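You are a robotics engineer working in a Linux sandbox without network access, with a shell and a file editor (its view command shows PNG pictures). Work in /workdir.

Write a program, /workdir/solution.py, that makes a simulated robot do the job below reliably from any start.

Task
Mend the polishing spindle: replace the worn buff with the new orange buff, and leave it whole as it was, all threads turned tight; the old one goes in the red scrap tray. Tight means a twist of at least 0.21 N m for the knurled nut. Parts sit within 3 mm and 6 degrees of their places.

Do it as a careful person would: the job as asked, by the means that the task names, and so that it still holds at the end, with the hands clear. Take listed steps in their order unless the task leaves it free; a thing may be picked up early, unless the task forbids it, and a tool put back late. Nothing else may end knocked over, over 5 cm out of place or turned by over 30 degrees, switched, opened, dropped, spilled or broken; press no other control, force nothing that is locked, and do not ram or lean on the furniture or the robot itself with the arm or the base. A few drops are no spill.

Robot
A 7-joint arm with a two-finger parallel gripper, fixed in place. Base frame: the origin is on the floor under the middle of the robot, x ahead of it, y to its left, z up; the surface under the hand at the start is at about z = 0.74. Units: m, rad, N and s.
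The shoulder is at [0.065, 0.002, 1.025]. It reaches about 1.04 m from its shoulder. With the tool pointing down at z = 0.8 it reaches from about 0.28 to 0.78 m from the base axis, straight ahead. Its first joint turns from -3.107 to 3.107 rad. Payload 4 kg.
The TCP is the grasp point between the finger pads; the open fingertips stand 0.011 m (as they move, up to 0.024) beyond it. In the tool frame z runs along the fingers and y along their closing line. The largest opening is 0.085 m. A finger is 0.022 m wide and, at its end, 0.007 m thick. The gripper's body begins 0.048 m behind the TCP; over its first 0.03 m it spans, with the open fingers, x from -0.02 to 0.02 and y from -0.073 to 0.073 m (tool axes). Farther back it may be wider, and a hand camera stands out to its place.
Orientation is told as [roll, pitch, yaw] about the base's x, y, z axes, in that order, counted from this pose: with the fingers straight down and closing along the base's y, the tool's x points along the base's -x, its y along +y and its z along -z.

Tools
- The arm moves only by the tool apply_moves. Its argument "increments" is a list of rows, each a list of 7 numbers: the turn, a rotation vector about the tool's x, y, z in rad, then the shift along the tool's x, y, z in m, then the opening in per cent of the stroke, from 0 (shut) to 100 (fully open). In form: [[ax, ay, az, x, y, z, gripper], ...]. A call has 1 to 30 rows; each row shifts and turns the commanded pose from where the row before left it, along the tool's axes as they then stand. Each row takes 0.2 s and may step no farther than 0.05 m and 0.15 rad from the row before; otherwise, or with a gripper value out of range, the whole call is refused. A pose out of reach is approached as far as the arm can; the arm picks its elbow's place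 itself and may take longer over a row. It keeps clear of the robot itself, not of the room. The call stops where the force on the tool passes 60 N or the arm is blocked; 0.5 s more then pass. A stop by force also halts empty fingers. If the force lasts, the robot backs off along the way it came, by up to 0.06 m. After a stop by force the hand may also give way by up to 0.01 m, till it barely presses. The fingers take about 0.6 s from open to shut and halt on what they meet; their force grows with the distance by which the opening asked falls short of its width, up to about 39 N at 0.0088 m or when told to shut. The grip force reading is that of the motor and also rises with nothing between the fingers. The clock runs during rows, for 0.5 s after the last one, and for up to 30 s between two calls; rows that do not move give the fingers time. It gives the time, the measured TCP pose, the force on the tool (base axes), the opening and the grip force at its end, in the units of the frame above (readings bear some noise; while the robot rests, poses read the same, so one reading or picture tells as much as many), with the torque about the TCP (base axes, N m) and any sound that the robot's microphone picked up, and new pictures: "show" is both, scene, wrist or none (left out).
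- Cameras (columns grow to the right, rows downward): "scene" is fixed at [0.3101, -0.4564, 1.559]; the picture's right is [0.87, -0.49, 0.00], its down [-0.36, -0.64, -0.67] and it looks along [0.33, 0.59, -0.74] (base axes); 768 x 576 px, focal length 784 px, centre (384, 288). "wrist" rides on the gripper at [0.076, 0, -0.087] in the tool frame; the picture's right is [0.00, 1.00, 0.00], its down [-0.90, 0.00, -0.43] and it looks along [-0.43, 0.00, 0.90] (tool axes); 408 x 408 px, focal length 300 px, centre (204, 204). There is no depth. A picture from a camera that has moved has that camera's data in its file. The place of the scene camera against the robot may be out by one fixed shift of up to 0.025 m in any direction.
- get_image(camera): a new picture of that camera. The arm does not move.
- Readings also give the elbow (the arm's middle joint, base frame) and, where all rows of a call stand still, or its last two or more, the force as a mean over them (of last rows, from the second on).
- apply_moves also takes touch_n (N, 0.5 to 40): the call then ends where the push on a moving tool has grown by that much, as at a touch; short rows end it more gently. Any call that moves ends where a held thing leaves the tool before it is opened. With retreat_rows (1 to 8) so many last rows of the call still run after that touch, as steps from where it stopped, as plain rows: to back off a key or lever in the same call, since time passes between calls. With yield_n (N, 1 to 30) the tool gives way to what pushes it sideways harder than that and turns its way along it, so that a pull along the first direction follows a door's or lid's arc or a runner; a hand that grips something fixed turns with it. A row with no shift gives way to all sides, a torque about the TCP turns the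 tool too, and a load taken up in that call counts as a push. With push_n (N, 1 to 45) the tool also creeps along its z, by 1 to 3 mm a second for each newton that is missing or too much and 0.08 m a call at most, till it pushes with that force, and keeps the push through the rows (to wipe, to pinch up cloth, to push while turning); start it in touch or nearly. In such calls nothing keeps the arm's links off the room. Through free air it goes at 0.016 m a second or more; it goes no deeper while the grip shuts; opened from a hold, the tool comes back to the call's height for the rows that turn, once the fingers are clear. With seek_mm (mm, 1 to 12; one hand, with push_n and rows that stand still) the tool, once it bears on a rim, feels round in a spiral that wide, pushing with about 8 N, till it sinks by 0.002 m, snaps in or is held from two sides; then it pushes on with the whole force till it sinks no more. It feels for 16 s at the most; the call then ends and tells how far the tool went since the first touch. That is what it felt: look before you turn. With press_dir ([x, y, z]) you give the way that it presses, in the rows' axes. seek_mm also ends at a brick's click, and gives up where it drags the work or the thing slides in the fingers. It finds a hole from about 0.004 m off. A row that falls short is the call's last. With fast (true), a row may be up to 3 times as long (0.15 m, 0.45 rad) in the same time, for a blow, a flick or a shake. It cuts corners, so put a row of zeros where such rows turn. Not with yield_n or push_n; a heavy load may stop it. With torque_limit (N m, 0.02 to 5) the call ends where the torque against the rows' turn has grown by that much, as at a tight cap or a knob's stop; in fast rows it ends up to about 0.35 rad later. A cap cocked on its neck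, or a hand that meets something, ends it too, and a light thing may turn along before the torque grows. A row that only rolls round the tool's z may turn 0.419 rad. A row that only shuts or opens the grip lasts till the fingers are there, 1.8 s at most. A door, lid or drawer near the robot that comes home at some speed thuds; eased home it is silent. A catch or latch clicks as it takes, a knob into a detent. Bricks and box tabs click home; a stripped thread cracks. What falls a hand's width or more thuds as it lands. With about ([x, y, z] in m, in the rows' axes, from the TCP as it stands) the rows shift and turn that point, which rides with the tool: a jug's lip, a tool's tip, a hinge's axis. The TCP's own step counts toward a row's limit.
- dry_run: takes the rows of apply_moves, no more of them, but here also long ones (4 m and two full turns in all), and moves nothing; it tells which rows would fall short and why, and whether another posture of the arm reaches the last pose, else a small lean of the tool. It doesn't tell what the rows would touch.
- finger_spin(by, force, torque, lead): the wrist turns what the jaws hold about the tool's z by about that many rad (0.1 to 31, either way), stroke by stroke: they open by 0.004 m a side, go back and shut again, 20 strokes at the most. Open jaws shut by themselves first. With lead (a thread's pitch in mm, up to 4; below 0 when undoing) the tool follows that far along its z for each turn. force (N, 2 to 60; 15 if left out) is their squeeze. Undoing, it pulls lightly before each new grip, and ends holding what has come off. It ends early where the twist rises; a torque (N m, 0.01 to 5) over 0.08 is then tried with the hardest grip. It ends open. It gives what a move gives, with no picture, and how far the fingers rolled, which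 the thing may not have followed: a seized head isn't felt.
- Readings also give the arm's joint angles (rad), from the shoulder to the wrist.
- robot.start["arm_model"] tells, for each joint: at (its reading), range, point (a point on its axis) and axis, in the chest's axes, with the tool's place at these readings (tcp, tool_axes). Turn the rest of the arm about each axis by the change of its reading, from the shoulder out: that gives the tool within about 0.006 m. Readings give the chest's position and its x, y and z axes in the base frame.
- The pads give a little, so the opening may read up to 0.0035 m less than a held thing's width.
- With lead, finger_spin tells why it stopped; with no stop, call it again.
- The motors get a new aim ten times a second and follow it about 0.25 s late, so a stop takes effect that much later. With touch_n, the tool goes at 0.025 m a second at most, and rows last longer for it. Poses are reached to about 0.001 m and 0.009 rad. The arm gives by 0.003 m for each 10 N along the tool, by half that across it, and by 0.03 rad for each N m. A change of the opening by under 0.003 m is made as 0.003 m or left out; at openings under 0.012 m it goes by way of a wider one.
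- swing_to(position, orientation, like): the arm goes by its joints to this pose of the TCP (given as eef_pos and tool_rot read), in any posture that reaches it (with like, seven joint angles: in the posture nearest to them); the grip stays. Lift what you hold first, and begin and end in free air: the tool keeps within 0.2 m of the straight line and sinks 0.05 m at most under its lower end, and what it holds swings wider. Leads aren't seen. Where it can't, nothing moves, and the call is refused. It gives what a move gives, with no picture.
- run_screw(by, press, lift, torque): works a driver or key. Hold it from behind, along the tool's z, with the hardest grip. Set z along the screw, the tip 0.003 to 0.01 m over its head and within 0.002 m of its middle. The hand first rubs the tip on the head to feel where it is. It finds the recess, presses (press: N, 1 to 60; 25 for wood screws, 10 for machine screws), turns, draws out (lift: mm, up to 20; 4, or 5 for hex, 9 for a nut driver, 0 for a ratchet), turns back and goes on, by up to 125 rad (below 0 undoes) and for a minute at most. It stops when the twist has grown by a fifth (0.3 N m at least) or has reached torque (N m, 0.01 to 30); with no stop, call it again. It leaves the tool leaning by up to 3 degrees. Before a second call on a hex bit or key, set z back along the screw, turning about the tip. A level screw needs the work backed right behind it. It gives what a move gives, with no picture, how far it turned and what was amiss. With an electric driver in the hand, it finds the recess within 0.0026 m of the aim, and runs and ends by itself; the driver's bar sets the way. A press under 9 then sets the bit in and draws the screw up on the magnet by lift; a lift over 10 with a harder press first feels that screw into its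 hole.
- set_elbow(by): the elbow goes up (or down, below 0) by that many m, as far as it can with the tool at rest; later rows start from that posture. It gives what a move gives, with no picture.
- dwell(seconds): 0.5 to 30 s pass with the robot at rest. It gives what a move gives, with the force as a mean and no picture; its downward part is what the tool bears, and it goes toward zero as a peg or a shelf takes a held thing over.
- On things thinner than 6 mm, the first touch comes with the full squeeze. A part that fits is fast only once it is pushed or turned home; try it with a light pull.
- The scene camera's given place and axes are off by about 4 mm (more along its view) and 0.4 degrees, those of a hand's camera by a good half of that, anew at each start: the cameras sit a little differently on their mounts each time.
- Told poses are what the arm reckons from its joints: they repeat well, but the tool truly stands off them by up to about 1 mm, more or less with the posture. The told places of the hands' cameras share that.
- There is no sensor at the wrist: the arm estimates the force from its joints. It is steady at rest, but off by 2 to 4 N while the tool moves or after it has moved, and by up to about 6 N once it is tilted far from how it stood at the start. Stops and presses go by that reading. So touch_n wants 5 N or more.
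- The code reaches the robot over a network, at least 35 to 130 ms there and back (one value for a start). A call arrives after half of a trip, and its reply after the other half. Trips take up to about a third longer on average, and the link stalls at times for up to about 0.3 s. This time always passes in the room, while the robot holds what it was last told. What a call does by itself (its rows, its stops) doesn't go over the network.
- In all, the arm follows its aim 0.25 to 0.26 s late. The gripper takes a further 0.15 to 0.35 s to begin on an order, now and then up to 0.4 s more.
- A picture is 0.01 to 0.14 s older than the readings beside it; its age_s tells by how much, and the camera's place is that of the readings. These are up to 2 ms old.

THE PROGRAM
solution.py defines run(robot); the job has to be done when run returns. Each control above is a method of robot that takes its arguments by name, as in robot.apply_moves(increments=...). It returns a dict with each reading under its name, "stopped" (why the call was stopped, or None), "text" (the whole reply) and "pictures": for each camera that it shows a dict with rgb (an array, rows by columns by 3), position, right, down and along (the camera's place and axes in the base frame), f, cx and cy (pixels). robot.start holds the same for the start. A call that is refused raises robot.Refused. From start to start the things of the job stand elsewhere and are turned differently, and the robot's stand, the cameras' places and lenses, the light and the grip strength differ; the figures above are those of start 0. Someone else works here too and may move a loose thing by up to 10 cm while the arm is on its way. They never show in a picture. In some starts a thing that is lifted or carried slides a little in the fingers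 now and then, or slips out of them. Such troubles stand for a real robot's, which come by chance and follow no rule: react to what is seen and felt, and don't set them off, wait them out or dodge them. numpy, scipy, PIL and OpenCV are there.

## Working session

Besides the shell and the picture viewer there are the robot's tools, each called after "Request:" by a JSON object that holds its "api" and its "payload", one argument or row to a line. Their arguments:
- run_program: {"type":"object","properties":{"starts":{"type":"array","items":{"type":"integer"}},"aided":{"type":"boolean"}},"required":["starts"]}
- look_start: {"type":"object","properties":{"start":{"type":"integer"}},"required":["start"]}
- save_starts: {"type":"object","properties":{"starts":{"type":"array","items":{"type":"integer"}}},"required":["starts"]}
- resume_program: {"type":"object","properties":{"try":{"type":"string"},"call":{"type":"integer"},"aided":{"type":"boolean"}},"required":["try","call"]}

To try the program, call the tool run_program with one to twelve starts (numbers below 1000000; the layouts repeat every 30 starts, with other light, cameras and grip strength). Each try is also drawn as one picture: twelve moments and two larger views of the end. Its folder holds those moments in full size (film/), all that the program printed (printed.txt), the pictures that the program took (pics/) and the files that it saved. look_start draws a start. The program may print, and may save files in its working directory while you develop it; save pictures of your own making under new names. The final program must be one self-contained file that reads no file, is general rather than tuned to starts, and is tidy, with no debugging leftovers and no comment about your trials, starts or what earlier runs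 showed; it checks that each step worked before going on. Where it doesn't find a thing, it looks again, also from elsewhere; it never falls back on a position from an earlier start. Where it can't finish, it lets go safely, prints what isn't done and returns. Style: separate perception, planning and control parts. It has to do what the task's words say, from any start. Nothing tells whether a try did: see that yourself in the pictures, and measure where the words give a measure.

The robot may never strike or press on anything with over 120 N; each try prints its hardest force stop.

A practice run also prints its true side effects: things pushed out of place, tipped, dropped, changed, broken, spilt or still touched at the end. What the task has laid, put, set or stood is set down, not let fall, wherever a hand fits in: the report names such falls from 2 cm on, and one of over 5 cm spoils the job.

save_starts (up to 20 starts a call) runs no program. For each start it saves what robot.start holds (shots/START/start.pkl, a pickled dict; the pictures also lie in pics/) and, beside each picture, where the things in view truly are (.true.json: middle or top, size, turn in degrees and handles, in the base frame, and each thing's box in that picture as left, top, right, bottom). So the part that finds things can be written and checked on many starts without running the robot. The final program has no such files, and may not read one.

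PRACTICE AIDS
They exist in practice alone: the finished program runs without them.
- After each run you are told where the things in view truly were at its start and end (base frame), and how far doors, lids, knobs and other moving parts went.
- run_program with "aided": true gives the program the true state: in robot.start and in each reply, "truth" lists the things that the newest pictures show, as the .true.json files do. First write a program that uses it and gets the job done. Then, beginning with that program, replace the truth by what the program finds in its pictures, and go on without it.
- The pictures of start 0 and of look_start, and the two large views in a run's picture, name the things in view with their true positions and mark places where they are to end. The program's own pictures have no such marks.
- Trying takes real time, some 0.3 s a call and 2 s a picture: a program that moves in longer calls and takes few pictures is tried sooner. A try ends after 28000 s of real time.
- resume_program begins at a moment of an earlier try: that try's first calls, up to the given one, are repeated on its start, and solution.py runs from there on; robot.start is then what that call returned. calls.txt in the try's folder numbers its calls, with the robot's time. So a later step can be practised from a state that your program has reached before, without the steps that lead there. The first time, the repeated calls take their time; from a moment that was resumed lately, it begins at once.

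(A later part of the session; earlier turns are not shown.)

```bash
cd /workdir; cat src/e_job.py; cat mk.sh; cat dev/spy.py dev/t1.py dev/t8.py dev/f.sh dev/sum.py
```

```text
# ------------------------------------------------------------------ the steps of the job

UPRIGHT = 0.0
SWING = 2.0             # the hand turns this far to either side of the bearing to undo the nut
TWIST = 0.36            # N m asked of the nut: 0.21, and room for the error of the reading
TIPPED = 1.0            # a part that the upright hand took falls over when laid down at this lean
FAR_FORWARD, FAR_BACK = 1.1, -0.9
CARRY_STEP = 0.025
DEEPER = 0.007          # on the rod the fingers reach below a buff, so that it may slide a little
SURVEYS = ((0.5, 1.16, 0.55), (0.6, 1.08, 0.6), (0.42, 1.1, 0.3))    # radius, height, lean
TRIES = 6


class Job:
    def __init__(self, robot):
        self.arm = Arm(robot)
        self.eye = Eye(self.arm)
        self.bench = None
        self.spindle = self.tray = None
        self.axis = {}      # the rod's xy as the arm reckons it, for LEFT, UPRIGHT and RIGHT
        self.places = {}    # where each loose part was last known to lie
        self.gripped = None  # the part that the fingers last closed on

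    def steps(self):
        """The job in its order, as (description, action)."""
        def each(verb, action, parts):
            return [(f'{verb} the {part.name}', partial(action, part)) for part in parts]

        return [('find the spindle, the tray and the new buff', self.find_job),
                ('measure the spindle', self.find_axis),
                *each('take off', self.take_off, [CAP, NUT, *STACK, WORN_BUFF]),
                ('put the worn buff in the tray', self.see_to_scrap),
                *each('put on', self.put_on, [NEW_BUFF, *STACK[::-1], NUT]),
                ('tighten the nut', self.tighten_nut),
                *each('put on', self.put_on, [CAP]),
                ('check that the worn buff is still in the tray', self.see_to_scrap)]

    def travel(self, goal, axes, step=0.04):
        for position, tool in route(self.arm.position, self.arm.aim_axes, goal, axes):
            self.arm.move(position, tool, step)

    def rod_axes(self, side):
        return hand_axes(bearing(self.spindle) + side, LEAN)

    def let_go(self, part):
        self.arm.grip(part.open)
        self.arm.move(point(self.arm.position, max(self.arm.position[2], CRUISE)), step=0.02)

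    # ---- finding things

    def take_posture(self):
        """Bring the joints to the posture from which all the work is in reach."""
        if not any(self.arm.swing(point(radius * heading(angle), 1.08), hand_axes(angle, 0.2))
                   for radius, angle in ((0.6, 0.0), (0.56, 0.4), (0.56, -0.4))):
            raise Trouble('the arm finds no way to its working posture')

    def survey(self, radius, height, lean):
        """Pictures of the whole bench from above."""
        self.arm.push(point(self.arm.position, max(self.arm.position[2], CRUISE + 0.08)), step=0.03)
        views = [self.eye.look() for angle in (0.4, 0.0, -0.4)
                 if self.arm.swing(point(radius * heading(angle), height), hand_axes(angle, lean))]
        self.take_posture()
        return views

    def find_job(self):
        self.arm.grip(STROKE)
        views = []
        for station in SURVEYS:
            views += self.survey(*station)
            self.spindle = find_rectangle(views, 'blue', PLATE_SIZE, PLATE_TOP)
            self.tray = find_rectangle(views, 'red', TRAY_SIZE, TRAY_RIM)
            buffs = [found for view in views for found in find_discs(view, NEW_BUFF)]
            if self.spindle is not None and self.tray is not None and buffs:
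                self.places[NEW_BUFF] = max(buffs, key=lambda found: found[0])[1]
                self.bench = Bench(views, self.spindle)
                return
        raise Trouble('the spindle, the tray or the new buff is not to be seen')

    def sight_cap(self, reach):
        view = self.eye.look()
        xy, _, support = fit_circle(view, self.spindle, CAP.seat + CAP.rim, CAP.radius, reach)
        if support < 0.45:
            raise Trouble('the tip cap is not to be seen on the spindle')
        return view, xy

    def find_axis(self):
        """Sight the cap from all round, for the camera's error and the rod's exact place."""
        z, forward = CAP.seat + CAP.rim, bearing(self.spindle)
        self.travel(point(self.spindle, CRUISE), self.rod_axes(RIGHT))
        view = self.eye.look()
        caps = [xy for _, xy in find_discs(view, CAP, CAP.seat, on_ground=False)]
        if caps:
            self.spindle = min(caps, key=lambda xy: np.linalg.norm(xy - self.spindle))
        sights = {RIGHT: [self.sight_cap(0.005)], UPRIGHT: [], LEFT: []}
        self.spindle = sights[RIGHT][0][1]
        for turn in (SWING, 0.0, -SWING):
            self.arm.move(point(self.spindle, CRUISE - 0.015), hand_axes(forward + turn, 0.0))
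            sights[UPRIGHT].append(self.sight_cap(0.009))
        for back in (0.06, 0.0):
            xy = self.spindle - back * heading(forward + LEFT)
            self.arm.move(point(xy, CRUISE), self.rod_axes(LEFT))
            sights[LEFT].append(self.sight_cap(0.009))
        self.eye.shift, self.axis = camera_error(sights, z)
        self.spindle = self.bench.spindle = self.axis[UPRIGHT]

    def feel_rod(self):
        """Pinch the bare rod from either side, which draws the hand to its very middle.

        The shift shows the camera's sideways error, and with it that of the rod's place.
        """
        arm, opening, across = self.arm, self.arm.opening, self.arm.aim_axes[:, 1]
        position = hold_position(ROD, self.axis[LEFT], ROD.seat, arm.aim_axes)
        shifts = []
        for aside in (-0.0015, 0.0015):
            arm.move(position + aside * across, step=0.02)
            arm.grip(ROD.shut)
            if abs(arm.gap - ROD.width) < 0.003:
                shifts.append((arm.position - position) @ across)
            arm.grip(opening)
        if len(shifts) == 2:
            self.eye.shift[0] += np.mean(shifts)
            for side in (LEFT, RIGHT):
                self.axis[side] = self.axis[side] + np.mean(shifts) * self.rod_axes(side)[:2, 1]

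    def tray_views(self):
        for back in (0.15, 0.24):
            self.travel(*outlook(self.tray, back), CARRY_STEP)
            yield self.eye.look()
        for station in SURVEYS:
            yield from self.survey(*station)

    def find_tray(self):
        """Find the tray anew; gives the picture that shows it."""
        for view in self.tray_views():
            tray = find_rectangle([view], 'red', TRAY_SIZE, TRAY_RIM)
            if tray is not None:
                self.tray = tray
                return view
        raise Trouble('the scrap tray is not to be seen')

    def map_bench(self, station=SURVEYS[0]):
        self.arm.opening = STROKE
        views = self.survey(*station)
        self.bench = Bench(views, self.spindle)
        return views

    def search(self, part):
        """Places where the part may lie, the likeliest first."""
        if part in self.places:
            yield self.places.pop(part)
        for station in SURVEYS:
            views = self.map_bench(station)
            known = list(self.places.values())
            patches = [found for view in views for found in find_discs(view, part, least=0.25)]
            for _, xy in sorted(patches, key=lambda found: -found[0]):
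                if self.bench.surrounds(xy) and all(np.linalg.norm(xy - at) > 0.02 for at in known):
                    known.append(xy)
                    yield xy

    def locate(self, part):
        """Bring the hand close over a loose part; gives its place, and its top if it has toppled."""
        for xy in self.search(part):
            axes = self.bench.taking_axes(part, xy)
            if axes is None:
                continue
            self.arm.opening = part.open
            for height in (0.06, 0.03):
                self.travel(hold_position(part, xy, TABLE + height, axes), axes)
                xy, top = examine(self.eye.look(), part, xy)
                if xy is None:
                    break
            else:
                return xy, top
        raise Trouble(f'the {part.name} is not to be found')

    def place_in_hand(self, part):
        """Where the held part is now, seen from above; None if it is not held as it was taken."""
        arm = self.arm
        corner = arm.position - hold_position(part, (0, 0), 0.0, arm.axes)
        across = arm.axes[:2, 1]
        squeeze = np.eye(2) - part.soft * (1 - arm.gap / part.width) * np.outer(across, across)
        return measure_part(self.eye.look(), part, corner[:2], corner[2], 0.005, squeeze)

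    # ---- parts on the bench

    def close_on(self, part):
        """Grip; tells whether something is held, and opens the fingers again if not."""
        arm = self.arm
        for _ in range(TRIES):
            arm.grip(part.shut)
            # The fingers may bounce on a buff, and would then lose it.
            steady = not part.soft or arm.fingers_rest()
            if steady and arm.holds:
                self.gripped = part
                return True
            arm.grip(part.open)
            if steady:
                break
        return False

    def pick(self, part, xy, axes):
        """Lift a part from the bench; tells whether it sits in the fingers just as planned."""
        arm = self.arm
        position = hold_position(part, xy, TABLE, axes)
        self.travel(position + 0.02 * UP, axes)
        short = arm.slide(position, 0.01, touch=7)
        if short > 0.01 or not self.close_on(part):
            raise Slipped()
        arm.move(position + 0.04 * UP, step=0.015)
        return short < 0.003 and (part.soft or abs(arm.gap - part.width) < 0.003)

    def take_from_bench(self, part):
        """Find the part and lift it. One that has fallen badly is first stood on the mat anew."""
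        for _ in range(TRIES):
            xy, top = self.locate(part)
            upright = None if top is None else self.bench.tipping_axes(part, xy, top)
            if upright is not None:
                self.pick(part, xy, upright)
                self.park(part, TIPPED)
            elif self.pick(part, xy, self.arm.aim_axes) and top is None:
                return
            elif part is FLANGE and self.arm.gap > FLANGE.width + 0.008:
                self.turn_flange_over()
            else:
                self.park(part)
        raise Trouble(f'the {part.name} does not come to stand upright')

    def turn_flange_over(self):
        """That takes well over a right angle: the hand leans far forward, and then far back."""
        xy = self.bench.free_spot(FLANGE, (LEAN, FAR_FORWARD, FAR_BACK), spares=(0.11, 0.07))
        self.set_down(FLANGE, xy, LEAN)
        azimuth = bearing(xy) + LEFT
        self.pick(UPTURNED_FLANGE, xy + 0.007 * heading(azimuth), hand_axes(azimuth, FAR_FORWARD))
        self.set_down(UPTURNED_FLANGE, xy, FAR_BACK)
        self.places[FLANGE] = xy

    def set_down(self, part, xy, lean, floor=TABLE):
        arm, axes = self.arm, self.bench.laying_axes(part, xy, lean)
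        position = hold_position(part, xy, floor, axes)
        self.travel(position + 0.03 * UP, axes, CARRY_STEP)
        if not arm.holds:
            raise Slipped()
        arm.slide(position - 0.001 * UP, 0.04, touch=6)
        self.let_go(part)

    def park(self, part, lean=None):
        """Lay the held part on a free spot, by default with the hand upright or leaning as it is."""
        if lean is None:
            lean = LEAN * (abs(self.arm.axes[2, 0]) > 0.1)
        xy = self.bench.free_spot(part, (lean, LEAN))
        self.set_down(part, xy, lean)
        self.places[part] = xy
        self.bench.mark(xy, part.radius, False)

    def recover(self, part):
        """After a slip, lay down a part that is still in the fingers; tells whether it was."""
        self.arm.grip(max(part.shut - 0.004, 0.0))
        with suppress(Slipped):
            if self.arm.holds:
                self.park(part)
                return True
        self.let_go(part)
        return False

    def scrap(self):
        self.find_tray()
        self.set_down(WORN_BUFF, self.tray, LEAN, TRAY_FLOOR)

    def see_to_scrap(self):
        """Look whether the worn buff lies in the tray, and fetch it if it does not."""
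        for _ in range(TRIES):
            view = self.find_tray()
            if any(np.linalg.norm(xy - self.tray) < 0.045
                   for _, xy in find_discs(view, WORN_BUFF, TRAY_FLOOR, on_ground=False)):
                return
            try:
                self.take_from_bench(WORN_BUFF)
                self.scrap()
            except Slipped:
                self.recover(WORN_BUFF)
        raise Trouble('the worn buff does not stay in the tray')

    # ---- taking parts off the rod

    def grip_on_rod(self, part, foot):
        """Grip where the part sits on the rod; tells whether it is there."""
        arm, axes = self.arm, self.rod_axes(LEFT)
        arm.opening = part.open
        self.travel(point(hold_position(part, self.axis[LEFT], foot, axes), CRUISE), axes)
        if part.soft:
            self.feel_rod()
        position = hold_position(part, self.axis[LEFT], foot - DEEPER * part.soft, axes)
        if arm.slide(position + 0.018 * UP, 0.08) > 0.003 or arm.slide(position, 0.006) > 0.003:
            raise Trouble(f'something is in the way of the {part.name} on the rod')
        return self.close_on(part)

    def lift_off_rod(self, part):
        arm = self.arm
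        clear = hold_position(part, self.axis[LEFT], ROD_TOP + 0.008, arm.aim_axes)
        if part is CAP:
            arm.move(clear + 0.005 * UP, step=0.002)
        elif arm.slide(clear, touch=20) > 0.003:
            self.let_go(part)
            raise Slipped()
        arm.move(point(arm.position, CRUISE), step=CARRY_STEP)
        if not arm.holds:
            raise Slipped()

    def straddle_nut(self, foot):
        """Bring the open fingers of the upright hand to the nut's sides."""
        arm = self.arm
        axes = hand_axes(bearing(arm.aim_axes[:2, 0]), 0.0)
        position = hold_position(NUT, self.axis[UPRIGHT], foot - 0.001, axes)
        for _ in range(3):
            arm.move(position, axes, 0.02)
            if np.linalg.norm(arm.position - position) < 0.001:
                break

    def unscrew_nut(self, foot):
        """Turn the nut under a light pull until it lifts; tells whether it was there."""
        arm = self.arm
        arm.opening = NUT.open
        self.travel(point(self.spindle, CRUISE), hand_axes(bearing(self.spindle) - SWING, 0.0))
        for stroke in range(16):
            self.straddle_nut(foot)
            if not self.close_on(NUT):
                return False
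            start = arm.position
            arm.push(arm.aim + (0.0045 if stroke else 0.001) * UP)
            arm.roll(2 * SWING)
            if arm.holds and arm.position[2] - start[2] > 0.0032:
                arm.move(point(arm.position, CRUISE), step=0.005)
                arm.unwind()
                return True
            arm.grip(NUT.open)
            arm.unwind(-SWING)
            foot = min(foot + PITCH * SWING / np.pi, NUT.seat + THREAD)
        raise Trouble('the nut does not come off')

    def take_off(self, part):
        """Take a part off the spindle and lay it down. One that falls off is looked for later."""
        for attempt in range(TRIES):
            try:
                if part is NUT:
                    there = self.unscrew_nut(NUT.seat + THREAD * (attempt > 0))
                elif there := self.grip_on_rod(part, part.seat):
                    self.lift_off_rod(part)
                if not there and attempt == 0:
                    raise Trouble(f'the {part.name} is not on the spindle')
                if not there:
                    self.map_bench()
                elif part is WORN_BUFF:
                    self.scrap()
                else:
                    self.park(part)
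                return
            except Slipped:
                if self.recover(part):
                    return
        raise Trouble(f'the {part.name} keeps slipping back')

    # ---- putting parts on the rod

    def thread_on(self, part, rest):
        """Thread the held part on the rod and carry it down until its foot is at rest."""
        arm = self.arm
        side = LEFT if side_of(arm.position, arm.axes) < 0 else RIGHT
        axes = self.rod_axes(side)
        tip = hold_position(part, self.axis[side], ROD_TOP, axes)
        depth = min(ROD_TOP - rest, 0.014)
        self.travel(tip + 0.02 * UP, axes, CARRY_STEP)
        for miss in ((0, 0), (0, 0), (1, 0), (-1, 0), (0, 1), (0, -1), (0, 0)):
            xy = self.place_in_hand(part)
            if xy is None:
                raise Slipped()
            over = point(arm.position[:2] + self.axis[side] + 0.001 * np.array(miss) - xy, tip[2])
            arm.move(over + 0.014 * UP)
            arm.slide(over + 0.002 * UP, 0.006)
            entered = arm.slide(over - depth * UP, 0.008, touch=7) < depth - 0.003
            # A buff that meets the rod's end is not felt: it is pushed up in the fingers.
            if entered and (not part.soft or self.place_in_hand(part) is not None):
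                short = arm.slide(over + (rest - ROD_TOP - 0.001) * UP)
                if not arm.holds:
                    break
                if short < 0.004:
                    return
            arm.slide(over + 0.02 * UP, touch=20)
        raise Slipped()

    def press_cap_home(self):
        arm = self.arm
        for depth in (0.010, 0.016, 0.020):
            arm.push(point(arm.aim, arm.position[2] - depth))
            snapped, seated = arm.heard('snap'), arm.position[2]
            arm.push(point(arm.aim, seated + 0.003 * (not snapped)))
            if not arm.holds:
                raise Slipped()
            if snapped or arm.position[2] - seated < 0.0012:
                return
        raise Trouble('the tip cap does not snap on')

    def put_on(self, part):
        """Put a part on the rod. After a slip it is looked for there first, then on the bench."""
        rest = part.seat + THREAD * (part is NUT)
        for attempt in range(TRIES):
            try:
                if not (attempt and part not in self.places and self.grip_on_rod(part, rest)):
                    self.take_from_bench(part)
                    self.thread_on(part, rest)
                if part is CAP:
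                    self.press_cap_home()
                self.let_go(part)
                return
            except Slipped:
                self.recover(part)
        raise Trouble(f'the {part.name} does not go on the rod')

    def tighten_nut(self):
        """Run the nut down the whole thread, until the twist has been reached twice."""
        arm, full = self.arm, 2 * np.pi * THREAD / PITCH
        self.travel(point(self.spindle, CRUISE), hand_axes(bearing(self.spindle), 0.0))
        turned, stops = 0.0, 0
        for _ in range(12):
            self.straddle_nut(NUT.seat + THREAD * max(1 - turned / full, 0))
            if turned < full:
                angle, stopped = arm.spin(min(full + 2 - turned, 31), 15, TWIST)
            else:
                angle, stopped = arm.spin(np.pi, 40, TWIST)
            turned += angle
            stops += stopped and turned > 0.95 * full
            if stops == 2:
                break
        self.let_go(NUT)
        arm.unwind()
        if not stops:
            raise Trouble('the nut does not come down tight')

    # ---- ending

    def clear_hands(self):
        """Lay down a part that is still held, and take the open hand up and out of the way."""
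        arm = self.arm
        with suppress(Trouble, Slipped, arm.robot.Refused):
            if arm.holds and self.gripped:
                self.park(self.gripped)
        with suppress(Trouble, Slipped, arm.robot.Refused):
            arm.grip(STROKE)
            arm.move(point(arm.position, max(arm.position[2], CRUISE + 0.05)))


def run(robot):
    job = Job(robot)
    steps = job.steps()
    try:
        while steps:
            steps[0][1]()
            steps.pop(0)
    except (Trouble, Slipped, robot.Refused) as trouble:
        print(f'Stopped: {trouble}. Not done:', '; '.join(name for name, _ in steps))
    job.clear_hands()
#!/bin/bash
cd /workdir; cat src/[a-e]_*.py > solution.py; if [ -n "$1" ]; then cat dev/spy.py dev/$1.py >> solution.py; fi; python3 -c "import ast;ast.parse(open('solution.py').read())"


# ================================================================== DEV HARNESS
import pickle as _pk
_tr = open('trace.txt', 'w', buffering=1)
def tr(*a): print(*a, file=_tr)
np.set_printoptions(suppress=True, linewidth=200, precision=4)
class Spy:
    def __init__(s, robot, verbose=True):
        s.r = robot; s.start = robot.start; s.Refused = robot.Refused; s.log = []; s.verbose = verbose; s.truth = {}; s.n = 0; s.watch = None
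        s.note(robot.start)
    def note(s, rep):
        s.seen = [t['name'] for t in rep.get('truth') or []]
        for t in rep.get('truth') or []: s.truth[t['name']] = t
    def __getattr__(s, name):
        f = getattr(s.r, name)
        def call(**kw):
            s.n += 1
            try: rep = f(**kw)
            except s.Refused as e:
                tr('#%d' % s.n, name, 'REFUSED', e); raise
            s.note(rep); s.log.append((s.n, name, kw, rep))
            if s.verbose and 'eef_pos' in rep:
                extra = [l[:160].replace('; the commanded pose is now the measured one', '').replace('the force on the tool changed by as much as was asked', 'TOUCH').replace('the held thing left the tool', 'LEFT') for l in rep['text'].split('\n') if l and not l.startswith(('t:', 'eef', 'tool_rot', 'contact', 'torque', 'finger_', 'joint', 'elbow', 'chest', 'mean force', 'picture', 'truth'))]
                extra += ['%s%s t%d' % (n[:6], t.get('centre'), t.get('tilt', 0)) for n, t in s.truth.items() if s.watch and s.watch in n and t.get('size', [0])[0] < 0.06 and n in s.seen]
                o = {k: v for k, v in kw.items() if k not in ('increments', 'show', 'position', 'orientation', 'like')}
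                tr('#%d t%.0f %s n%d %s p%s F%s Tz%.2f g%.1f/%.1f %s' % (s.n, rep['t'], name[:5], len(kw.get('increments', [])), o or '', rep['eef_pos'], rep['contact_force'], rep['torque'][2], rep['finger_gap'] * 1e3, rep['finger_force'], ' | '.join(extra)))
            return rep
        return call
    def save(s): _pk.dump(s.log, open('log.pkl', 'wb'))

def _wrap(cls, names):
    for n in names:
        def mk(f, n):
            def g(self, *a, **k):
                if a and hasattr(a[0], 'name'): self.arm.robot.watch = {'new buff': 'orange', 'upper spacer': 'spacer', 'lower spacer': 'spacer'}.get(a[0].name, a[0].name)
                tr('>>', n, *[getattr(x, 'name', x if np.ndim(x) < 2 else '') for x in a])
                r = f(self, *a, **k)
                if r is not None and not isinstance(r, (View, list)): tr('<<', n, r)
                return r
            return g
        if hasattr(cls, n): setattr(cls, n, mk(getattr(cls, n), n))
_wrap(Job, [n for n in vars(Job) if not n.startswith('_') and n not in ('steps', 'travel', 'rod_axes', 'search', 'survey', 'sight_cap', 'close_on', 'straddle_nut')])
_fc = fit_circle
def fit_circle(view, guess, z, radius, *a):
    r = _fc(view, guess, z, radius, *a); tr('   fit r%.1f z%.3f' % (radius * 1e3, z), 'at', r[0], 'moved', ((r[0] - guess) * 1e3).round(1), 'r%.2f s%.2f' % (r[1] * 1e3, r[2])); return r
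_run = run
def run(robot):
    spy = Spy(robot)
    try: _run(spy)
    finally: spy.save()
_rng = None
_travel = Job.travel
_dropped = {}
def travel(self, goal, axes, step=0.04):
    arm, part = self.arm, self.gripped
    if step == CARRY_STEP and arm.holds and _dropped.get(part, 0) < 1 and _rng.random() < 0.3:
        _dropped[part] = 1
        arm.move(point(arm.position, max(arm.position[2], CRUISE)))
        f = _rng.uniform(0.25, 0.75); mid = point(arm.position + f * (goal - arm.position), CRUISE)
        if np.linalg.norm(mid[:2] - self.spindle) > 0.05:
            rows = arm._rows([(mid, arm.aim_axes)], step); n = len(rows)
            inc = [[*map(float, r), 100.0 if k >= n - 2 else float(100 * arm.opening / STROKE)] for k, r in enumerate(rows)]
            arm.reading = arm.robot.apply_moves(increments=inc + [[0, 0, 0, 0, 0, 0, 100]] * 8, show='wrist')
            arm.aim, arm.aim_axes = arm.position, arm.axes
            tr('!! DROPPED', part.name)
            raise Slipped()
    return _travel(self, goal, axes, step)
Job.travel = travel
_run = run
def run(robot):
    global _rng
    _rng = np.random.default_rng(int(abs(robot.start['pictures']['wrist']['rgb'].astype(int).sum())))
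    spy = Spy(robot)
    try: _run(spy)
    finally: spy.save()
sed 's/apply //; s/ Tz[-0-9.]*//; s/stopped in row//; s/{.touch_n.: /T/' | cut -c1-150
import sys,re,glob
for d in sorted(glob.glob(f'/workdir/runs/{sys.argv[1]}_start*'),key=lambda d:int(d.split('start')[1])):
    t=open(d+'/trace.txt').read(); c=lambda k:len(re.findall(k,t))
    spins=re.findall(r'fingers rolled: (\S+) \| strokes: \d+( \| stopped)?',t)
    print(d.split('_')[1],'LEFT',c('LEFT'),'hand',c('>> place_in_hand'),'rod',c('>> grip_on_rod'),'bench',c('>> take_from_bench'),'look',c('>> look_for'),'map',c('>> map_bench'),'recover',re.findall(r'>> recover (.*)',t),'tray',c('>> find_tray'),re.findall(r'heard: (\w+)',t),'spin',' '.join('%.1f%s'%(float(a),'!'*bool(b)) for a,b in spins), 'OOR'*c('out of reach'))
```

```bash
cd /workdir; grep -n '>> \(put_on\|take_off\|recover\|grip_on_rod\|thread_on\)\|DROPPED\|<< grip_on\|<< recover' runs/042_start14/trace.txt | head -80
```

```text
22:>> take_off tip cap
23:>> grip_on_rod tip cap 0.895
30:<< grip_on_rod True
38:!! DROPPED tip cap
39:>> recover tip cap
44:<< recover False
45:>> grip_on_rod tip cap 0.895
53:<< grip_on_rod False
61:>> take_off knurled nut
134:>> take_off steel flange
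135:>> grip_on_rod steel flange 0.868
142:<< grip_on_rod True
161:>> take_off white buff
162:>> grip_on_rod white buff 0.852
180:<< grip_on_rod True
197:>> take_off upper spacer
198:>> grip_on_rod upper spacer 0.838
206:<< grip_on_rod True
223:>> take_off yellow buff
224:>> grip_on_rod yellow buff 0.822
239:<< grip_on_rod True
254:!! DROPPED yellow buff
255:>> recover yellow buff
260:<< recover False
261:>> grip_on_rod yellow buff 0.822
277:<< grip_on_rod False
285:>> take_off lower spacer
286:>> grip_on_rod lower spacer 0.808
294:<< grip_on_rod True
317:>> take_off worn buff
318:>> grip_on_rod worn buff 0.792
333:<< grip_on_rod True
355:!! DROPPED worn buff
356:>> recover worn buff
361:<< recover False
362:>> grip_on_rod worn buff 0.792
378:<< grip_on_rod False
501:>> put_on new buff
521:>> thread_on new buff 0.792
548:>> put_on lower spacer
567:>> thread_on lower spacer 0.808
589:>> put_on yellow buff
618:>> thread_on yellow buff 0.822
642:>> put_on upper spacer
661:>> thread_on upper spacer 0.838
681:>> put_on white buff
700:>> thread_on white buff 0.852
703:>> recover white buff
708:<< recover False
709:>> grip_on_rod white buff 0.852
725:<< grip_on_rod False
751:>> thread_on white buff 0.852
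754:!! DROPPED white buff
755:>> recover white buff
760:<< recover False
761:>> grip_on_rod white buff 0.852
777:<< grip_on_rod False
803:>> thread_on white buff 0.852
846:>> put_on steel flange
864:>> thread_on steel flange 0.868
881:>> put_on knurled nut
899:>> thread_on knurled nut 0.89
933:>> put_on tip cap
```

```bash
cd /workdir; sed -n 778,850p runs/042_start14/trace.txt | sed 's/apply //; s/ Tz[-0-9.]*//; s/stopped in row//; s/{.touch_n.: /T/' | cut -c1-220
```

```text
>> take_from_bench white buff
>> locate white buff
>> map_bench (0.5, 1.16, 0.55)
#595 t927 n6  p[0.6425, 0.0638, 1.0439] F[-0.4, -0.3, -1.6] g85.1/0.0 white [0.512, 0.191, 0.755] t19
#596 t931 swing n0  p[0.4604, 0.1948, 1.1599] F[1.4, 1.4, -0.9] g85.1/0.1 white [0.512, 0.191, 0.755] t19
#598 t934 swing n0  p[0.5, -0.0004, 1.1596] F[-1.8, 1.0, -1.5] g85.1/0.0 white [0.512, 0.191, 0.755] t19
#600 t936 swing n0  p[0.4609, -0.1945, 1.1599] F[0.6, 1.2, -1.9] g85.1/0.0 white [0.512, 0.191, 0.755] t19
>> take_posture
#602 t939 swing n0  p[0.5999, 0.0004, 1.0796] F[0.7, -0.2, -1.4] g85.1/0.1 white [0.512, 0.191, 0.755] t19
#603 t942 n7  p[0.5086, 0.1952, 0.9646] F[1.6, -0.2, -1.2] g68.4/0.1 white [0.512, 0.191, 0.755] t19
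#604 t943 n4  p[0.5085, 0.1952, 0.8253] F[-1.5, 0.9, -1.1] g68.4/0.1 white [0.512, 0.191, 0.755] t19
   fit r26.0 z0.756 at [0.5121 0.1917] moved [ 0.1 -0.3] r27.00 s0.84
   fit r26.0 z0.756 at [0.5121 0.1917] moved [ 0.1 -0.3] r27.00 s0.84
#606 t944 n1  p[0.5088, 0.1953, 0.7947] F[0.1, 0.5, -1.2] g68.4/0.0 white [0.512, 0.191, 0.755] t19
   fit r26.0 z0.756 at [0.512  0.1916] moved [-0.  -0.4] r27.08 s0.79
   fit r26.0 z0.756 at [0.512  0.1916] moved [-0.  -0.4] r27.08 s0.79
<< locate (array([0.512 , 0.1916]), None)
>> pick white buff [0.512  0.1916] 
#608 t946 n1  p[0.5085, 0.1943, 0.7845] F[0.5, -0.4, 0.1] g68.4/0.0 white [0.512, 0.191, 0.755] t19
#609 t947 n3 T7} p[0.5084, 0.1955, 0.7746] F[0.5, -0.1, 0.7] g68.4/0.0 white [0.512, 0.191, 0.755] t19
#610 t948 n3 T7} p[0.5086, 0.1949, 0.7646] F[-0.5, 0.1, 0.0] g68.4/0.0 white [0.512, 0.191, 0.755] t19
#611 t949 n1  p[0.5084, 0.1957, 0.7655] F[-0.3, 1.6, 2.5] g49.2/5.1 white [0.513, 0.192, 0.755] t18
#612 t950 n1  p[0.5084, 0.1957, 0.7655] F[-0.3, 1.7, 2.4] g49.2/5.9 white [0.513, 0.192, 0.755] t18
#613 t951 n3  p[0.5081, 0.195, 0.8042] F[0.1, -0.7, -1.6] g49.2/4.8 white [0.512, 0.191, 0.794] t18
<< pick True
>> thread_on white buff 0.852
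#614 t953 n7  p[0.5081, 0.1945, 0.9649] F[-0.3, -1.0, -1.3] g48.8/4.0 white [0.512, 0.19, 0.955] t17
#615 t956 n8  p[0.6432, 0.0628, 0.9628] F[0.0, -0.9, -0.2] g48.8/3.8 white [0.645, 0.057, 0.953] t17
#616 t956 n1  p[0.6439, 0.064, 0.9464] F[0.8, -0.2, 0.2] g48.8/4.1 white [0.646, 0.058, 0.937] t17
>> place_in_hand white buff
   fit r26.0 z0.938 at [0.6466 0.0587] moved [ 0.5 -1.1] r26.97 s0.75
<< place_in_hand [0.6466 0.0587]
#618 t958 n1  p[0.6426, 0.0653, 0.9412] F[0.0, 0.8, -1.3] g48.8/4.4 white [0.645, 0.06, 0.931] t17
#619 t959 n2 T9} p[0.6426, 0.0651, 0.9352] F[-0.4, 0.4, -0.8] g48.8/3.6 white [0.645, 0.06, 0.925] t17
#620 t960 n2 T9} p[0.643, 0.0653, 0.9294] F[-1.1, 0.7, -0.4] g48.8/4.7 white [0.645, 0.06, 0.919] t17
#621 t961 n3 T7} p[0.6421, 0.0652, 0.9226] F[-1.1, 0.5, 2.7] g48.8/4.5 white [0.645, 0.06, 0.913] t17
#622 t962 n3 T7} p[0.6417, 0.065, 0.9151] F[-3.4, -0.7, 7.0] g48.5/4.1 white [0.644, 0.06, 0.906] t11
#623 t963 n1 T7} p[0.6419, 0.0645, 0.9135] F[-5.0, -2.3, 7.5] g48.5/4.3 white [0.644, 0.06, 0.906] t13
>> place_in_hand white buff
   fit r26.0 z0.905 at [0.6456 0.0569] moved [ 1.6 -3.4] r25.15 s0.63
<< place_in_hand [0.6456 0.0569]
#625 t964 n4 T9} p[0.6416, 0.064, 0.9114] F[1.0, -0.6, 1.4] g49.2/4.2  1: LEFT | white [0.644, 0.059, 0.905] t15
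#626 t965 n4 T9} p[0.6419, 0.0639, 0.9088] F[0.8, -0.6, -2.6] g48.8/3.7  3: TOUCH; the commanded pose now lies on the row's line, as far along as the tool got | white [0.644, 0.06, 0.906] t14
#627 t967 n4 T9} p[0.6421, 0.0634, 0.9072] F[-0.1, -1.0, 0.4] g48.8/4.1  4: TOUCH; the commanded pose now lies on the row's line, as far along as the tool got | white [0.644, 0.059, 0.906] t16
#628 t968 n4 T20} p[0.6434, 0.0654, 0.9212] F[0.5, -0.2, -1.3] g49.2/4.7 white [0.645, 0.061, 0.92] t15
#629 t970 n4 T20} p[0.6424, 0.0651, 0.932] F[-0.9, -0.4, -1.3] g49.2/4.5 white [0.644, 0.061, 0.931] t15
#630 t971 n4 T20} p[0.642, 0.0649, 0.9447] F[0.0, 0.4, -2.0] g49.2/4.6 white [0.644, 0.061, 0.943] t15
#631 t972 n1 T20} p[0.6433, 0.0651, 0.9468] F[0.1, -0.8, -0.7] g49.2/4.2 white [0.645, 0.061, 0.945] t15
>> place_in_hand white buff
   fit r26.0 z0.938 at [0.6466 0.0578] moved [ 1.1 -3.1] r26.28 s0.62
<< place_in_hand [0.6466 0.0578]
#633 t973 n1  p[0.6426, 0.0685, 0.942] F[-1.7, 0.0, -0.6] g49.2/4.8 white [0.644, 0.065, 0.94] t15
#634 t974 n2 T9} p[0.6423, 0.0677, 0.9354] F[-0.3, -0.4, -0.2] g49.2/4.0 white [0.644, 0.064, 0.934] t15
#635 t975 n2 T9} p[0.6421, 0.0679, 0.9294] F[-0.4, 0.0, -0.2] g49.2/4.6 white [0.644, 0.064, 0.928] t15
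#636 t976 n3 T7} p[0.6424, 0.0675, 0.9222] F[0.5, -0.8, 1.9] g49.2/4.1 white [0.644, 0.064, 0.921] t15
#637 t977 n3 T7} p[0.6424, 0.0675, 0.9149] F[0.3, -0.4, 1.3] g49.2/4.0 white [0.644, 0.063, 0.913] t15
#638 t978 n1 T7} p[0.6423, 0.0677, 0.9147] F[-0.6, -0.4, 4.9] g49.2/4.7 white [0.644, 0.064, 0.913] t15
#639 t979 n1 T7} p[0.6421, 0.0677, 0.9132] F[-0.5, 0.3, 5.0] g48.5/4.8 white [0.644, 0.064, 0.913] t14
>> place_in_hand white buff
   fit r26.0 z0.905 at [0.643  0.0665] moved [-1.2  3. ] r26.58 s0.57
<< place_in_hand [0.643  0.0665]
#641 t980 n4 T9} p[0.6408, 0.0672, 0.9028] F[0.1, 1.8, -0.1] g48.8/3.4  4: LEFT | white [0.642, 0.064, 0.907] t36
#642 t982 n4 T9} p[0.6403, 0.0674, 0.8973] F[-2.7, -0.8, -0.4] g48.8/2.8  4: TOUCH; the commanded pose now lies on the row's line, as far along as the tool got | white [0.641, 0.065, 0.91] t46
#643 t983 n4 T9} p[0.6401, 0.0655, 0.8863] F[-4.6, -1.7, 0.3] g48.1/2.7 white [0.638, 0.064, 0.908] t57
#644 t984 n3 T9} p[0.6426, 0.0668, 0.8761] F[-4.2, 0.0, 1.6] g48.1/2.2 white [0.635, 0.066, 0.906] t79
>> let_go white buff
#645 t986 n1  p[0.6418, 0.0663, 0.8758] F[0.4, 0.2, 0.0] g67.7/0.1 white [0.611, 0.158, 0.752] t10
#646 t988 n5  p[0.6426, 0.066, 0.9647] F[-0.3, -1.8, -0.5] g67.7/0.1 white [0.611, 0.158, 0.752] t10
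>> put_on steel flange
>> take_from_bench steel flange
>> locate steel flange
#647 t990 n5  p[0.4896, 0.132, 0.9642] F[-0.2, -1.0, -1.4] g54.0/0.0 steel [0.494, 0.127, 0.746] t0
#648 t991 n4  p[0.4907, 0.1311, 0.8311] F[-1.0, 1.0, -1.6] g54.0/0.0 steel [0.494, 0.127, 0.746] t0
```

```bash
cd /workdir; sed -n '933,$p' runs/042_start14/trace.txt | sed 's/apply //; s/ Tz[-0-9.]*//; s/stopped in row//; s/{.touch_n.: /T/' | cut -c1-200 | head -120
```

```text
>> put_on tip cap
>> take_from_bench tip cap
>> locate tip cap
>> map_bench (0.5, 1.16, 0.55)
#708 t1248 n3  p[0.6448, 0.0602, 1.0442] F[0.1, 0.7, 0.3] g85.1/0.0 red ti[0.53, 0.121, 0.749] t180
#709 t1251 swing n0  p[0.4609, 0.1946, 1.1607] F[-0.1, 0.5, -2.2] g85.1/0.0 red ti[0.53, 0.121, 0.749] t180
#711 t1253 swing n0  p[0.5005, -0.0003, 1.1601] F[0.1, 1.8, -1.5] g85.1/0.1 red ti[0.53, 0.121, 0.749] t180
#713 t1256 swing n0  p[0.4601, -0.1949, 1.1598] F[-0.5, -0.9, -1.5] g85.1/0.0 red ti[0.53, 0.121, 0.749] t180
>> take_posture
#715 t1258 swing n0  p[0.6001, 0.0008, 1.0798] F[-0.7, -0.8, -0.9] g85.1/0.0 red ti[0.53, 0.121, 0.749] t180
#716 t1261 n8  p[0.5246, 0.1264, 0.9652] F[0.4, 0.3, 0.8] g35.5/0.0 red ti[0.53, 0.121, 0.749] t180
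#717 t1263 n4  p[0.5245, 0.127, 0.8273] F[-1.3, -0.5, -1.3] g35.5/0.2 red ti[0.53, 0.121, 0.749] t180
   fit r10.0 z0.754 at [0.5303 0.1214] moved [ 0.3 -0.6] r10.10 s1.00
   fit r10.0 z0.754 at [0.5303 0.1214] moved [ 0.3 -0.6] r10.10 s1.00
#719 t1264 n1  p[0.5253, 0.1265, 0.7975] F[-1.1, 0.1, -0.1] g35.5/0.1 red ti[0.53, 0.121, 0.749] t180
   fit r10.0 z0.754 at [0.5305 0.1215] moved [ 0.5 -0.5] r10.18 s1.00
   fit r10.0 z0.754 at [0.5305 0.1215] moved [ 0.5 -0.5] r10.18 s1.00
<< locate (array([0.5305, 0.1215]), 0.22504236632956526)
>> pick tip cap [0.5305 0.1215] 
#721 t1266 n5  p[0.5254, 0.1272, 0.964] F[-1.0, 1.5, 0.0] g35.5/0.1 red ti[0.53, 0.121, 0.749] t180
#722 t1268 n10  p[0.5314, 0.1218, 0.9642] F[0.9, 0.1, -1.9] g35.5/0.2 red ti[0.53, 0.121, 0.749] t180
#723 t1270 n5  p[0.5305, 0.1212, 0.7859] F[-0.7, 0.5, -1.0] g35.5/0.1 red ti[0.53, 0.121, 0.749] t180
#724 t1271 n3 T7} p[0.5301, 0.1211, 0.7757] F[-1.0, 0.7, 0.3] g35.5/0.0 red ti[0.53, 0.121, 0.749] t180
#725 t1272 n3 T7} p[0.5302, 0.1211, 0.7661] F[-0.7, 0.9, 0.2] g35.5/0.0 red ti[0.53, 0.121, 0.749] t180
#726 t1274 n1  p[0.5302, 0.1211, 0.7661] F[-0.6, 0.9, 0.1] g20.0/38.4 red ti[0.53, 0.121, 0.75] t178
#727 t1275 n3  p[0.53, 0.121, 0.8065] F[-0.7, 1.6, -1.5] g20.0/38.8 red ti[0.53, 0.12, 0.79] t178
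<< pick True
>> park tip cap 1.0
>> set_down tip cap [0.534 0.19 ] 1.0
#728 t1277 n7  p[0.5297, 0.1208, 0.9644] F[-0.6, 1.3, -0.2] g20.0/38.6 red ti[0.53, 0.12, 0.948] t178
#729 t1280 n11  p[0.5241, 0.2008, 0.9639] F[0.5, 0.8, 0.3] g20.0/38.6 red ti[0.533, 0.19, 0.955] t122
#730 t1282 n7  p[0.5255, 0.2017, 0.7933] F[-1.2, -0.3, -0.1] g20.0/38.9 red ti[0.535, 0.191, 0.784] t123
#731 t1284 n8 T6} p[0.5241, 0.2007, 0.7637] F[0.0, 0.2, -0.4] g20.0/38.2 red ti[0.533, 0.19, 0.755] t123
>> let_go tip cap
#732 t1285 n1  p[0.5243, 0.2006, 0.764] F[0.2, 0.2, -0.5] g35.5/0.0 red ti[0.541, 0.181, 0.749] t180
#733 t1288 n11  p[0.5234, 0.2008, 0.9642] F[1.1, 1.4, -1.8] g35.5/0.0 red ti[0.541, 0.181, 0.749] t180
>> locate tip cap
#734 t1289 n3  p[0.5289, 0.1955, 0.9642] F[-0.4, -0.6, -1.8] g35.5/0.1 red ti[0.541, 0.181, 0.749] t180
#735 t1290 n4  p[0.5291, 0.1949, 0.8268] F[1.4, -0.5, -1.9] g35.5/0.0 red ti[0.541, 0.181, 0.749] t180
   fit r10.0 z0.754 at [0.5413 0.1815] moved [-0.7 -0.5] r10.13 s1.00
   fit r10.0 z0.754 at [0.5413 0.1815] moved [-0.7 -0.5] r10.13 s1.00
#737 t1292 n1  p[0.5364, 0.1869, 0.7973] F[-0.6, 0.3, -0.7] g35.5/0.0 red ti[0.541, 0.181, 0.749] t180
   fit r10.0 z0.754 at [0.5411 0.1818] moved [-0.9 -0.2] r10.16 s1.00
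   fit r10.0 z0.754 at [0.5411 0.1818] moved [-0.9 -0.2] r10.16 s1.00
<< locate (array([0.5411, 0.1818]), 0.3241184085977849)
>> pick tip cap [0.5411 0.1818] 
#739 t1294 n5  p[0.536, 0.1862, 0.9646] F[-1.6, 0.2, -0.5] g35.5/0.0 red ti[0.541, 0.181, 0.749] t180
#740 t1296 n10  p[0.541, 0.1814, 0.9639] F[-0.8, 0.7, -1.1] g35.5/0.0 red ti[0.541, 0.181, 0.749] t180
#741 t1298 n5  p[0.541, 0.181, 0.7861] F[-0.8, 0.8, -0.7] g35.5/0.2 red ti[0.541, 0.181, 0.749] t180
#742 t1299 n3 T7} p[0.5408, 0.1815, 0.7755] F[-0.3, 0.2, 0.7] g35.5/0.1 red ti[0.541, 0.181, 0.749] t180
#743 t1300 n3 T7} p[0.542, 0.1818, 0.7665] F[-0.9, 0.1, -0.1] g35.5/0.0 red ti[0.541, 0.181, 0.749] t180
#744 t1301 n1  p[0.5417, 0.1818, 0.7663] F[-1.0, 0.0, -0.2] g20.0/38.6 red ti[0.541, 0.181, 0.75] t180
#745 t1302 n3  p[0.5409, 0.1814, 0.8057] F[-0.2, 0.7, -0.9] g20.0/39.7 red ti[0.54, 0.181, 0.789] t180
<< pick True
>> park tip cap 1.0
>> set_down tip cap [0.534 0.19 ] 1.0
#746 t1304 n7  p[0.5417, 0.1812, 0.9639] F[0.9, 1.0, -2.2] g20.0/38.7 red ti[0.541, 0.18, 0.947] t180
#747 t1307 n11  p[0.5248, 0.2024, 0.9645] F[0.8, 2.1, 1.0] g20.0/38.9 red ti[0.534, 0.192, 0.955] t123
#748 t1309 n7  p[0.5253, 0.1998, 0.7936] F[0.1, 0.9, 0.4] g20.0/39.0 red ti[0.534, 0.189, 0.784] t123
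#749 t1311 n8 T6} p[0.5246, 0.1997, 0.7641] F[0.1, 0.8, -0.8] g20.0/38.7 red ti[0.533, 0.189, 0.755] t123
>> let_go tip cap
#750 t1312 n1  p[0.5247, 0.1996, 0.764] F[0.2, 0.8, -0.6] g35.5/0.0 red ti[0.54, 0.18, 0.75] t179
#751 t1315 n11  p[0.5237, 0.1999, 0.9646] F[-1.2, 0.4, -0.1] g35.5/0.1 red ti[0.54, 0.18, 0.749] t180
>> locate tip cap
#752 t1316 n3  p[0.5297, 0.1954, 0.9638] F[0.1, -0.4, -0.2] g35.5/0.0 red ti[0.54, 0.18, 0.749] t180
#753 t1318 n4  p[0.5293, 0.1949, 0.8269] F[0.1, 0.1, -1.3] g35.5/0.1 red ti[0.54, 0.18, 0.749] t180
   fit r10.0 z0.754 at [0.5411 0.1807] moved [-0.9  0.7] r10.22 s1.00
   fit r10.0 z0.754 at [0.5411 0.1807] moved [-0.9  0.7] r10.22 s1.00
#755 t1319 n1  p[0.5365, 0.1864, 0.7981] F[1.0, 0.1, 0.5] g35.5/0.1 red ti[0.54, 0.18, 0.749] t180
   fit r10.0 z0.754 at [0.5407 0.1805] moved [0.7 0.5] r10.16 s1.00
   fit r10.0 z0.754 at [0.5407 0.1805] moved [0.7 0.5] r10.16 s1.00
<< locate (array([0.5407, 0.1805]), 0.32209436810807285)
>> pick tip cap [0.5407 0.1805] 
#757 t1321 n5  p[0.5368, 0.1868, 0.9647] F[-1.0, -0.4, -0.1] g35.5/0.1 red ti[0.54, 0.18, 0.749] t180
#758 t1323 n10  p[0.5405, 0.1805, 0.9642] F[-1.6, 1.7, -0.9] g35.5/0.1 red ti[0.54, 0.18, 0.749] t180
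#759 t1325 n5  p[0.5405, 0.1797, 0.7854] F[1.3, 1.6, -0.2] g35.5/0.2 red ti[0.54, 0.18, 0.749] t180
#760 t1326 n3 T7} p[0.5404, 0.1807, 0.7759] F[-0.1, 0.3, 0.2] g35.5/0.1 red ti[0.54, 0.18, 0.749] t180
#761 t1327 n3 T7} p[0.5405, 0.1805, 0.7661] F[0.5, -0.3, 0.6] g35.5/0.1 red ti[0.54, 0.18, 0.749] t180
#762 t1329 n1  p[0.5405, 0.1808, 0.7661] F[0.5, -0.4, 0.6] g20.0/38.9 red ti[0.54, 0.18, 0.75] t180
#763 t1330 n3  p[0.5404, 0.1803, 0.806] F[-1.0, 1.1, -2.4] g20.0/38.5 red ti[0.54, 0.18, 0.79] t180
<< pick True
>> park tip cap 1.0
>> set_down tip cap [0.534 0.19 ] 1.0
#764 t1332 n7  p[0.5405, 0.1797, 0.9647] F[0.3, 1.0, -1.8] g20.0/38.8 red ti[0.54, 0.179, 0.948] t180
#765 t1335 n11  p[0.5254, 0.2016, 0.9646] F[-1.7, 0.1, -0.1] g20.0/38.5 red ti[0.534, 0.191, 0.956] t123
#766 t1337 n7  p[0.5245, 0.2002, 0.7936] F[0.1, -0.4, -1.3] g20.0/38.8 red ti[0.534, 0.189, 0.785] t123
#767 t1339 n8 T6} p[0.5244, 0.2002, 0.7637] F[0.0, -0.5, -1.0] g20.0/38.8 red ti[0.533, 0.189, 0.755] t123
>> let_go tip cap
#768 t1340 n1  p[0.5244, 0.2005, 0.764] F[-0.2, -0.3, -1.1] g35.5/0.1 red ti[0.54, 0.181, 0.749] t180
#769 t1343 n11  p[0.5248, 0.1997, 0.966] F[-1.2, 0.5, 0.4] g35.5/0.1 red ti[0.54, 0.181, 0.749] t180
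>> locate tip cap
#770 t1344 n3  p[0.5298, 0.1961, 0.9643] F[-1.0, 1.9, -0.7] g35.5/0.1 red ti[0.54, 0.181, 0.749] t180
#771 t1345 n4  p[0.53, 0.194, 0.8273] F[-0.3, 0.1, -1.3] g35.5/0.1 red ti[0.54, 0.181, 0.749] t180
   fit r10.0 z0.754 at [0.5408 0.1816] moved [ 0.8 -0.4] r10.20 s1.00
   fit r10.0 z0.754 at [0.5408 0.1816] moved [ 0.8 -0.4] r10.20 s1.00
#773 t1346 n1  p[0.5362, 0.1862, 0.797] F[0.7, 0.5, 0.6] g35.5/0.2 red ti[0.54, 0.181, 0.749] t180
   fit r10.0 z0.754 at [0.5406 0.1816] moved [ 0.6 -0.4] r10.15 s1.00
   fit r10.0 z0.754 at [0.5406 0.1816] moved [ 0.6 -0.4] r10.15 s1.00
<< locate (array([0.5406, 0.1816]), 0.3241153923853273)
>> pick tip cap [0.5406 0.1816] 
#775 t1348 n5  p[0.5357, 0.1863, 0.9647] F[-0.8, 0.1, -1.2] g35.5/0.0 red ti[0.54, 0.181, 0.749] t180
#776 t1351 n10  p[0.5406, 0.182, 0.964] F[-1.4, 1.0, 0.2] g35.5/0.1 red ti[0.54, 0.181, 0.749] t180
#777 t1352 n5  p[0.541, 0.1813, 0.7867] F[0.5, 1.0, -0.9] g35.5/0.1 red ti[0.54, 0.181, 0.749] t180
#778 t1354 n3 T7} p[0.54, 0.1821, 0.7757] F[0.1, 0.5, 1.3] g35.5/0.0 red ti[0.54, 0.181, 0.749] t180
#779 t1355 n3 T7} p[0.5409, 0.1821, 0.7662] F[0.1, 0.3, 0.0] g35.5/0.0 red ti[0.54, 0.181, 0.749] t180
#780 t1356 n1  p[0.5408, 0.1821, 0.7662] F[0.0, 0.2, 0.1] g20.0/39.2 red ti[0.54, 0.181, 0.749] t180
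#781 t1357 n3  p[0.5407, 0.1824, 0.8057] F[-0.3, 1.7, -0.3] g20.0/39.2 red ti[0.54, 0.182, 0.789] t180
<< pick True
>> park tip cap 1.0
>> set_down tip cap [0.534 0.19 ] 1.0
#782 t1359 n7  p[0.5408, 0.1824, 0.9644] F[-0.5, 2.2, -0.4] g20.0/38.3 red ti[0.541, 0.182, 0.948] t180
#783 t1362 n11  p[0.5256, 0.2014, 0.9636] F[-1.6, -0.8, -2.2] g20.0/38.8 red ti[0.535, 0.19, 0.954] t123
#784 t1364 n7  p[0.5246, 0.2005, 0.7929] F[-0.4, 0.5, 0.1] g20.0/39.3 red ti[0.534, 0.19, 0.784] t123
#785 t1366 n8 T6} p[0.5246, 0.2006, 0.7646] F[0.3, -0.5, 0.5] g20.0/39.3 red ti[0.534, 0.19, 0.755] t123
#786 t1367 n1 T6} p[0.5246, 0.2007, 0.7632] F[-0.2, -0.2, 0.3] g20.0/38.7 red ti[0.534, 0.19, 0.754] t123
>> let_go tip cap
#787 t1368 n1  p[0.5246, 0.2006, 0.7632] F[-0.2, -0.1, 0.3] g35.5/0.1 red ti[0.541, 0.181, 0.749] t180
#788 t1371 n11  p[0.5237, 0.1999, 0.9643] F[-1.1, -0.2, 0.5] g35.5/0.0 red ti[0.541, 0.181, 0.749] t180
>> locate tip cap
#789 t1372 n3  p[0.5293, 0.1946, 0.9638] F[-1.9, -1.8, -0.1] g35.5/0.1 red ti[0.541, 0.181, 0.749] t180
```

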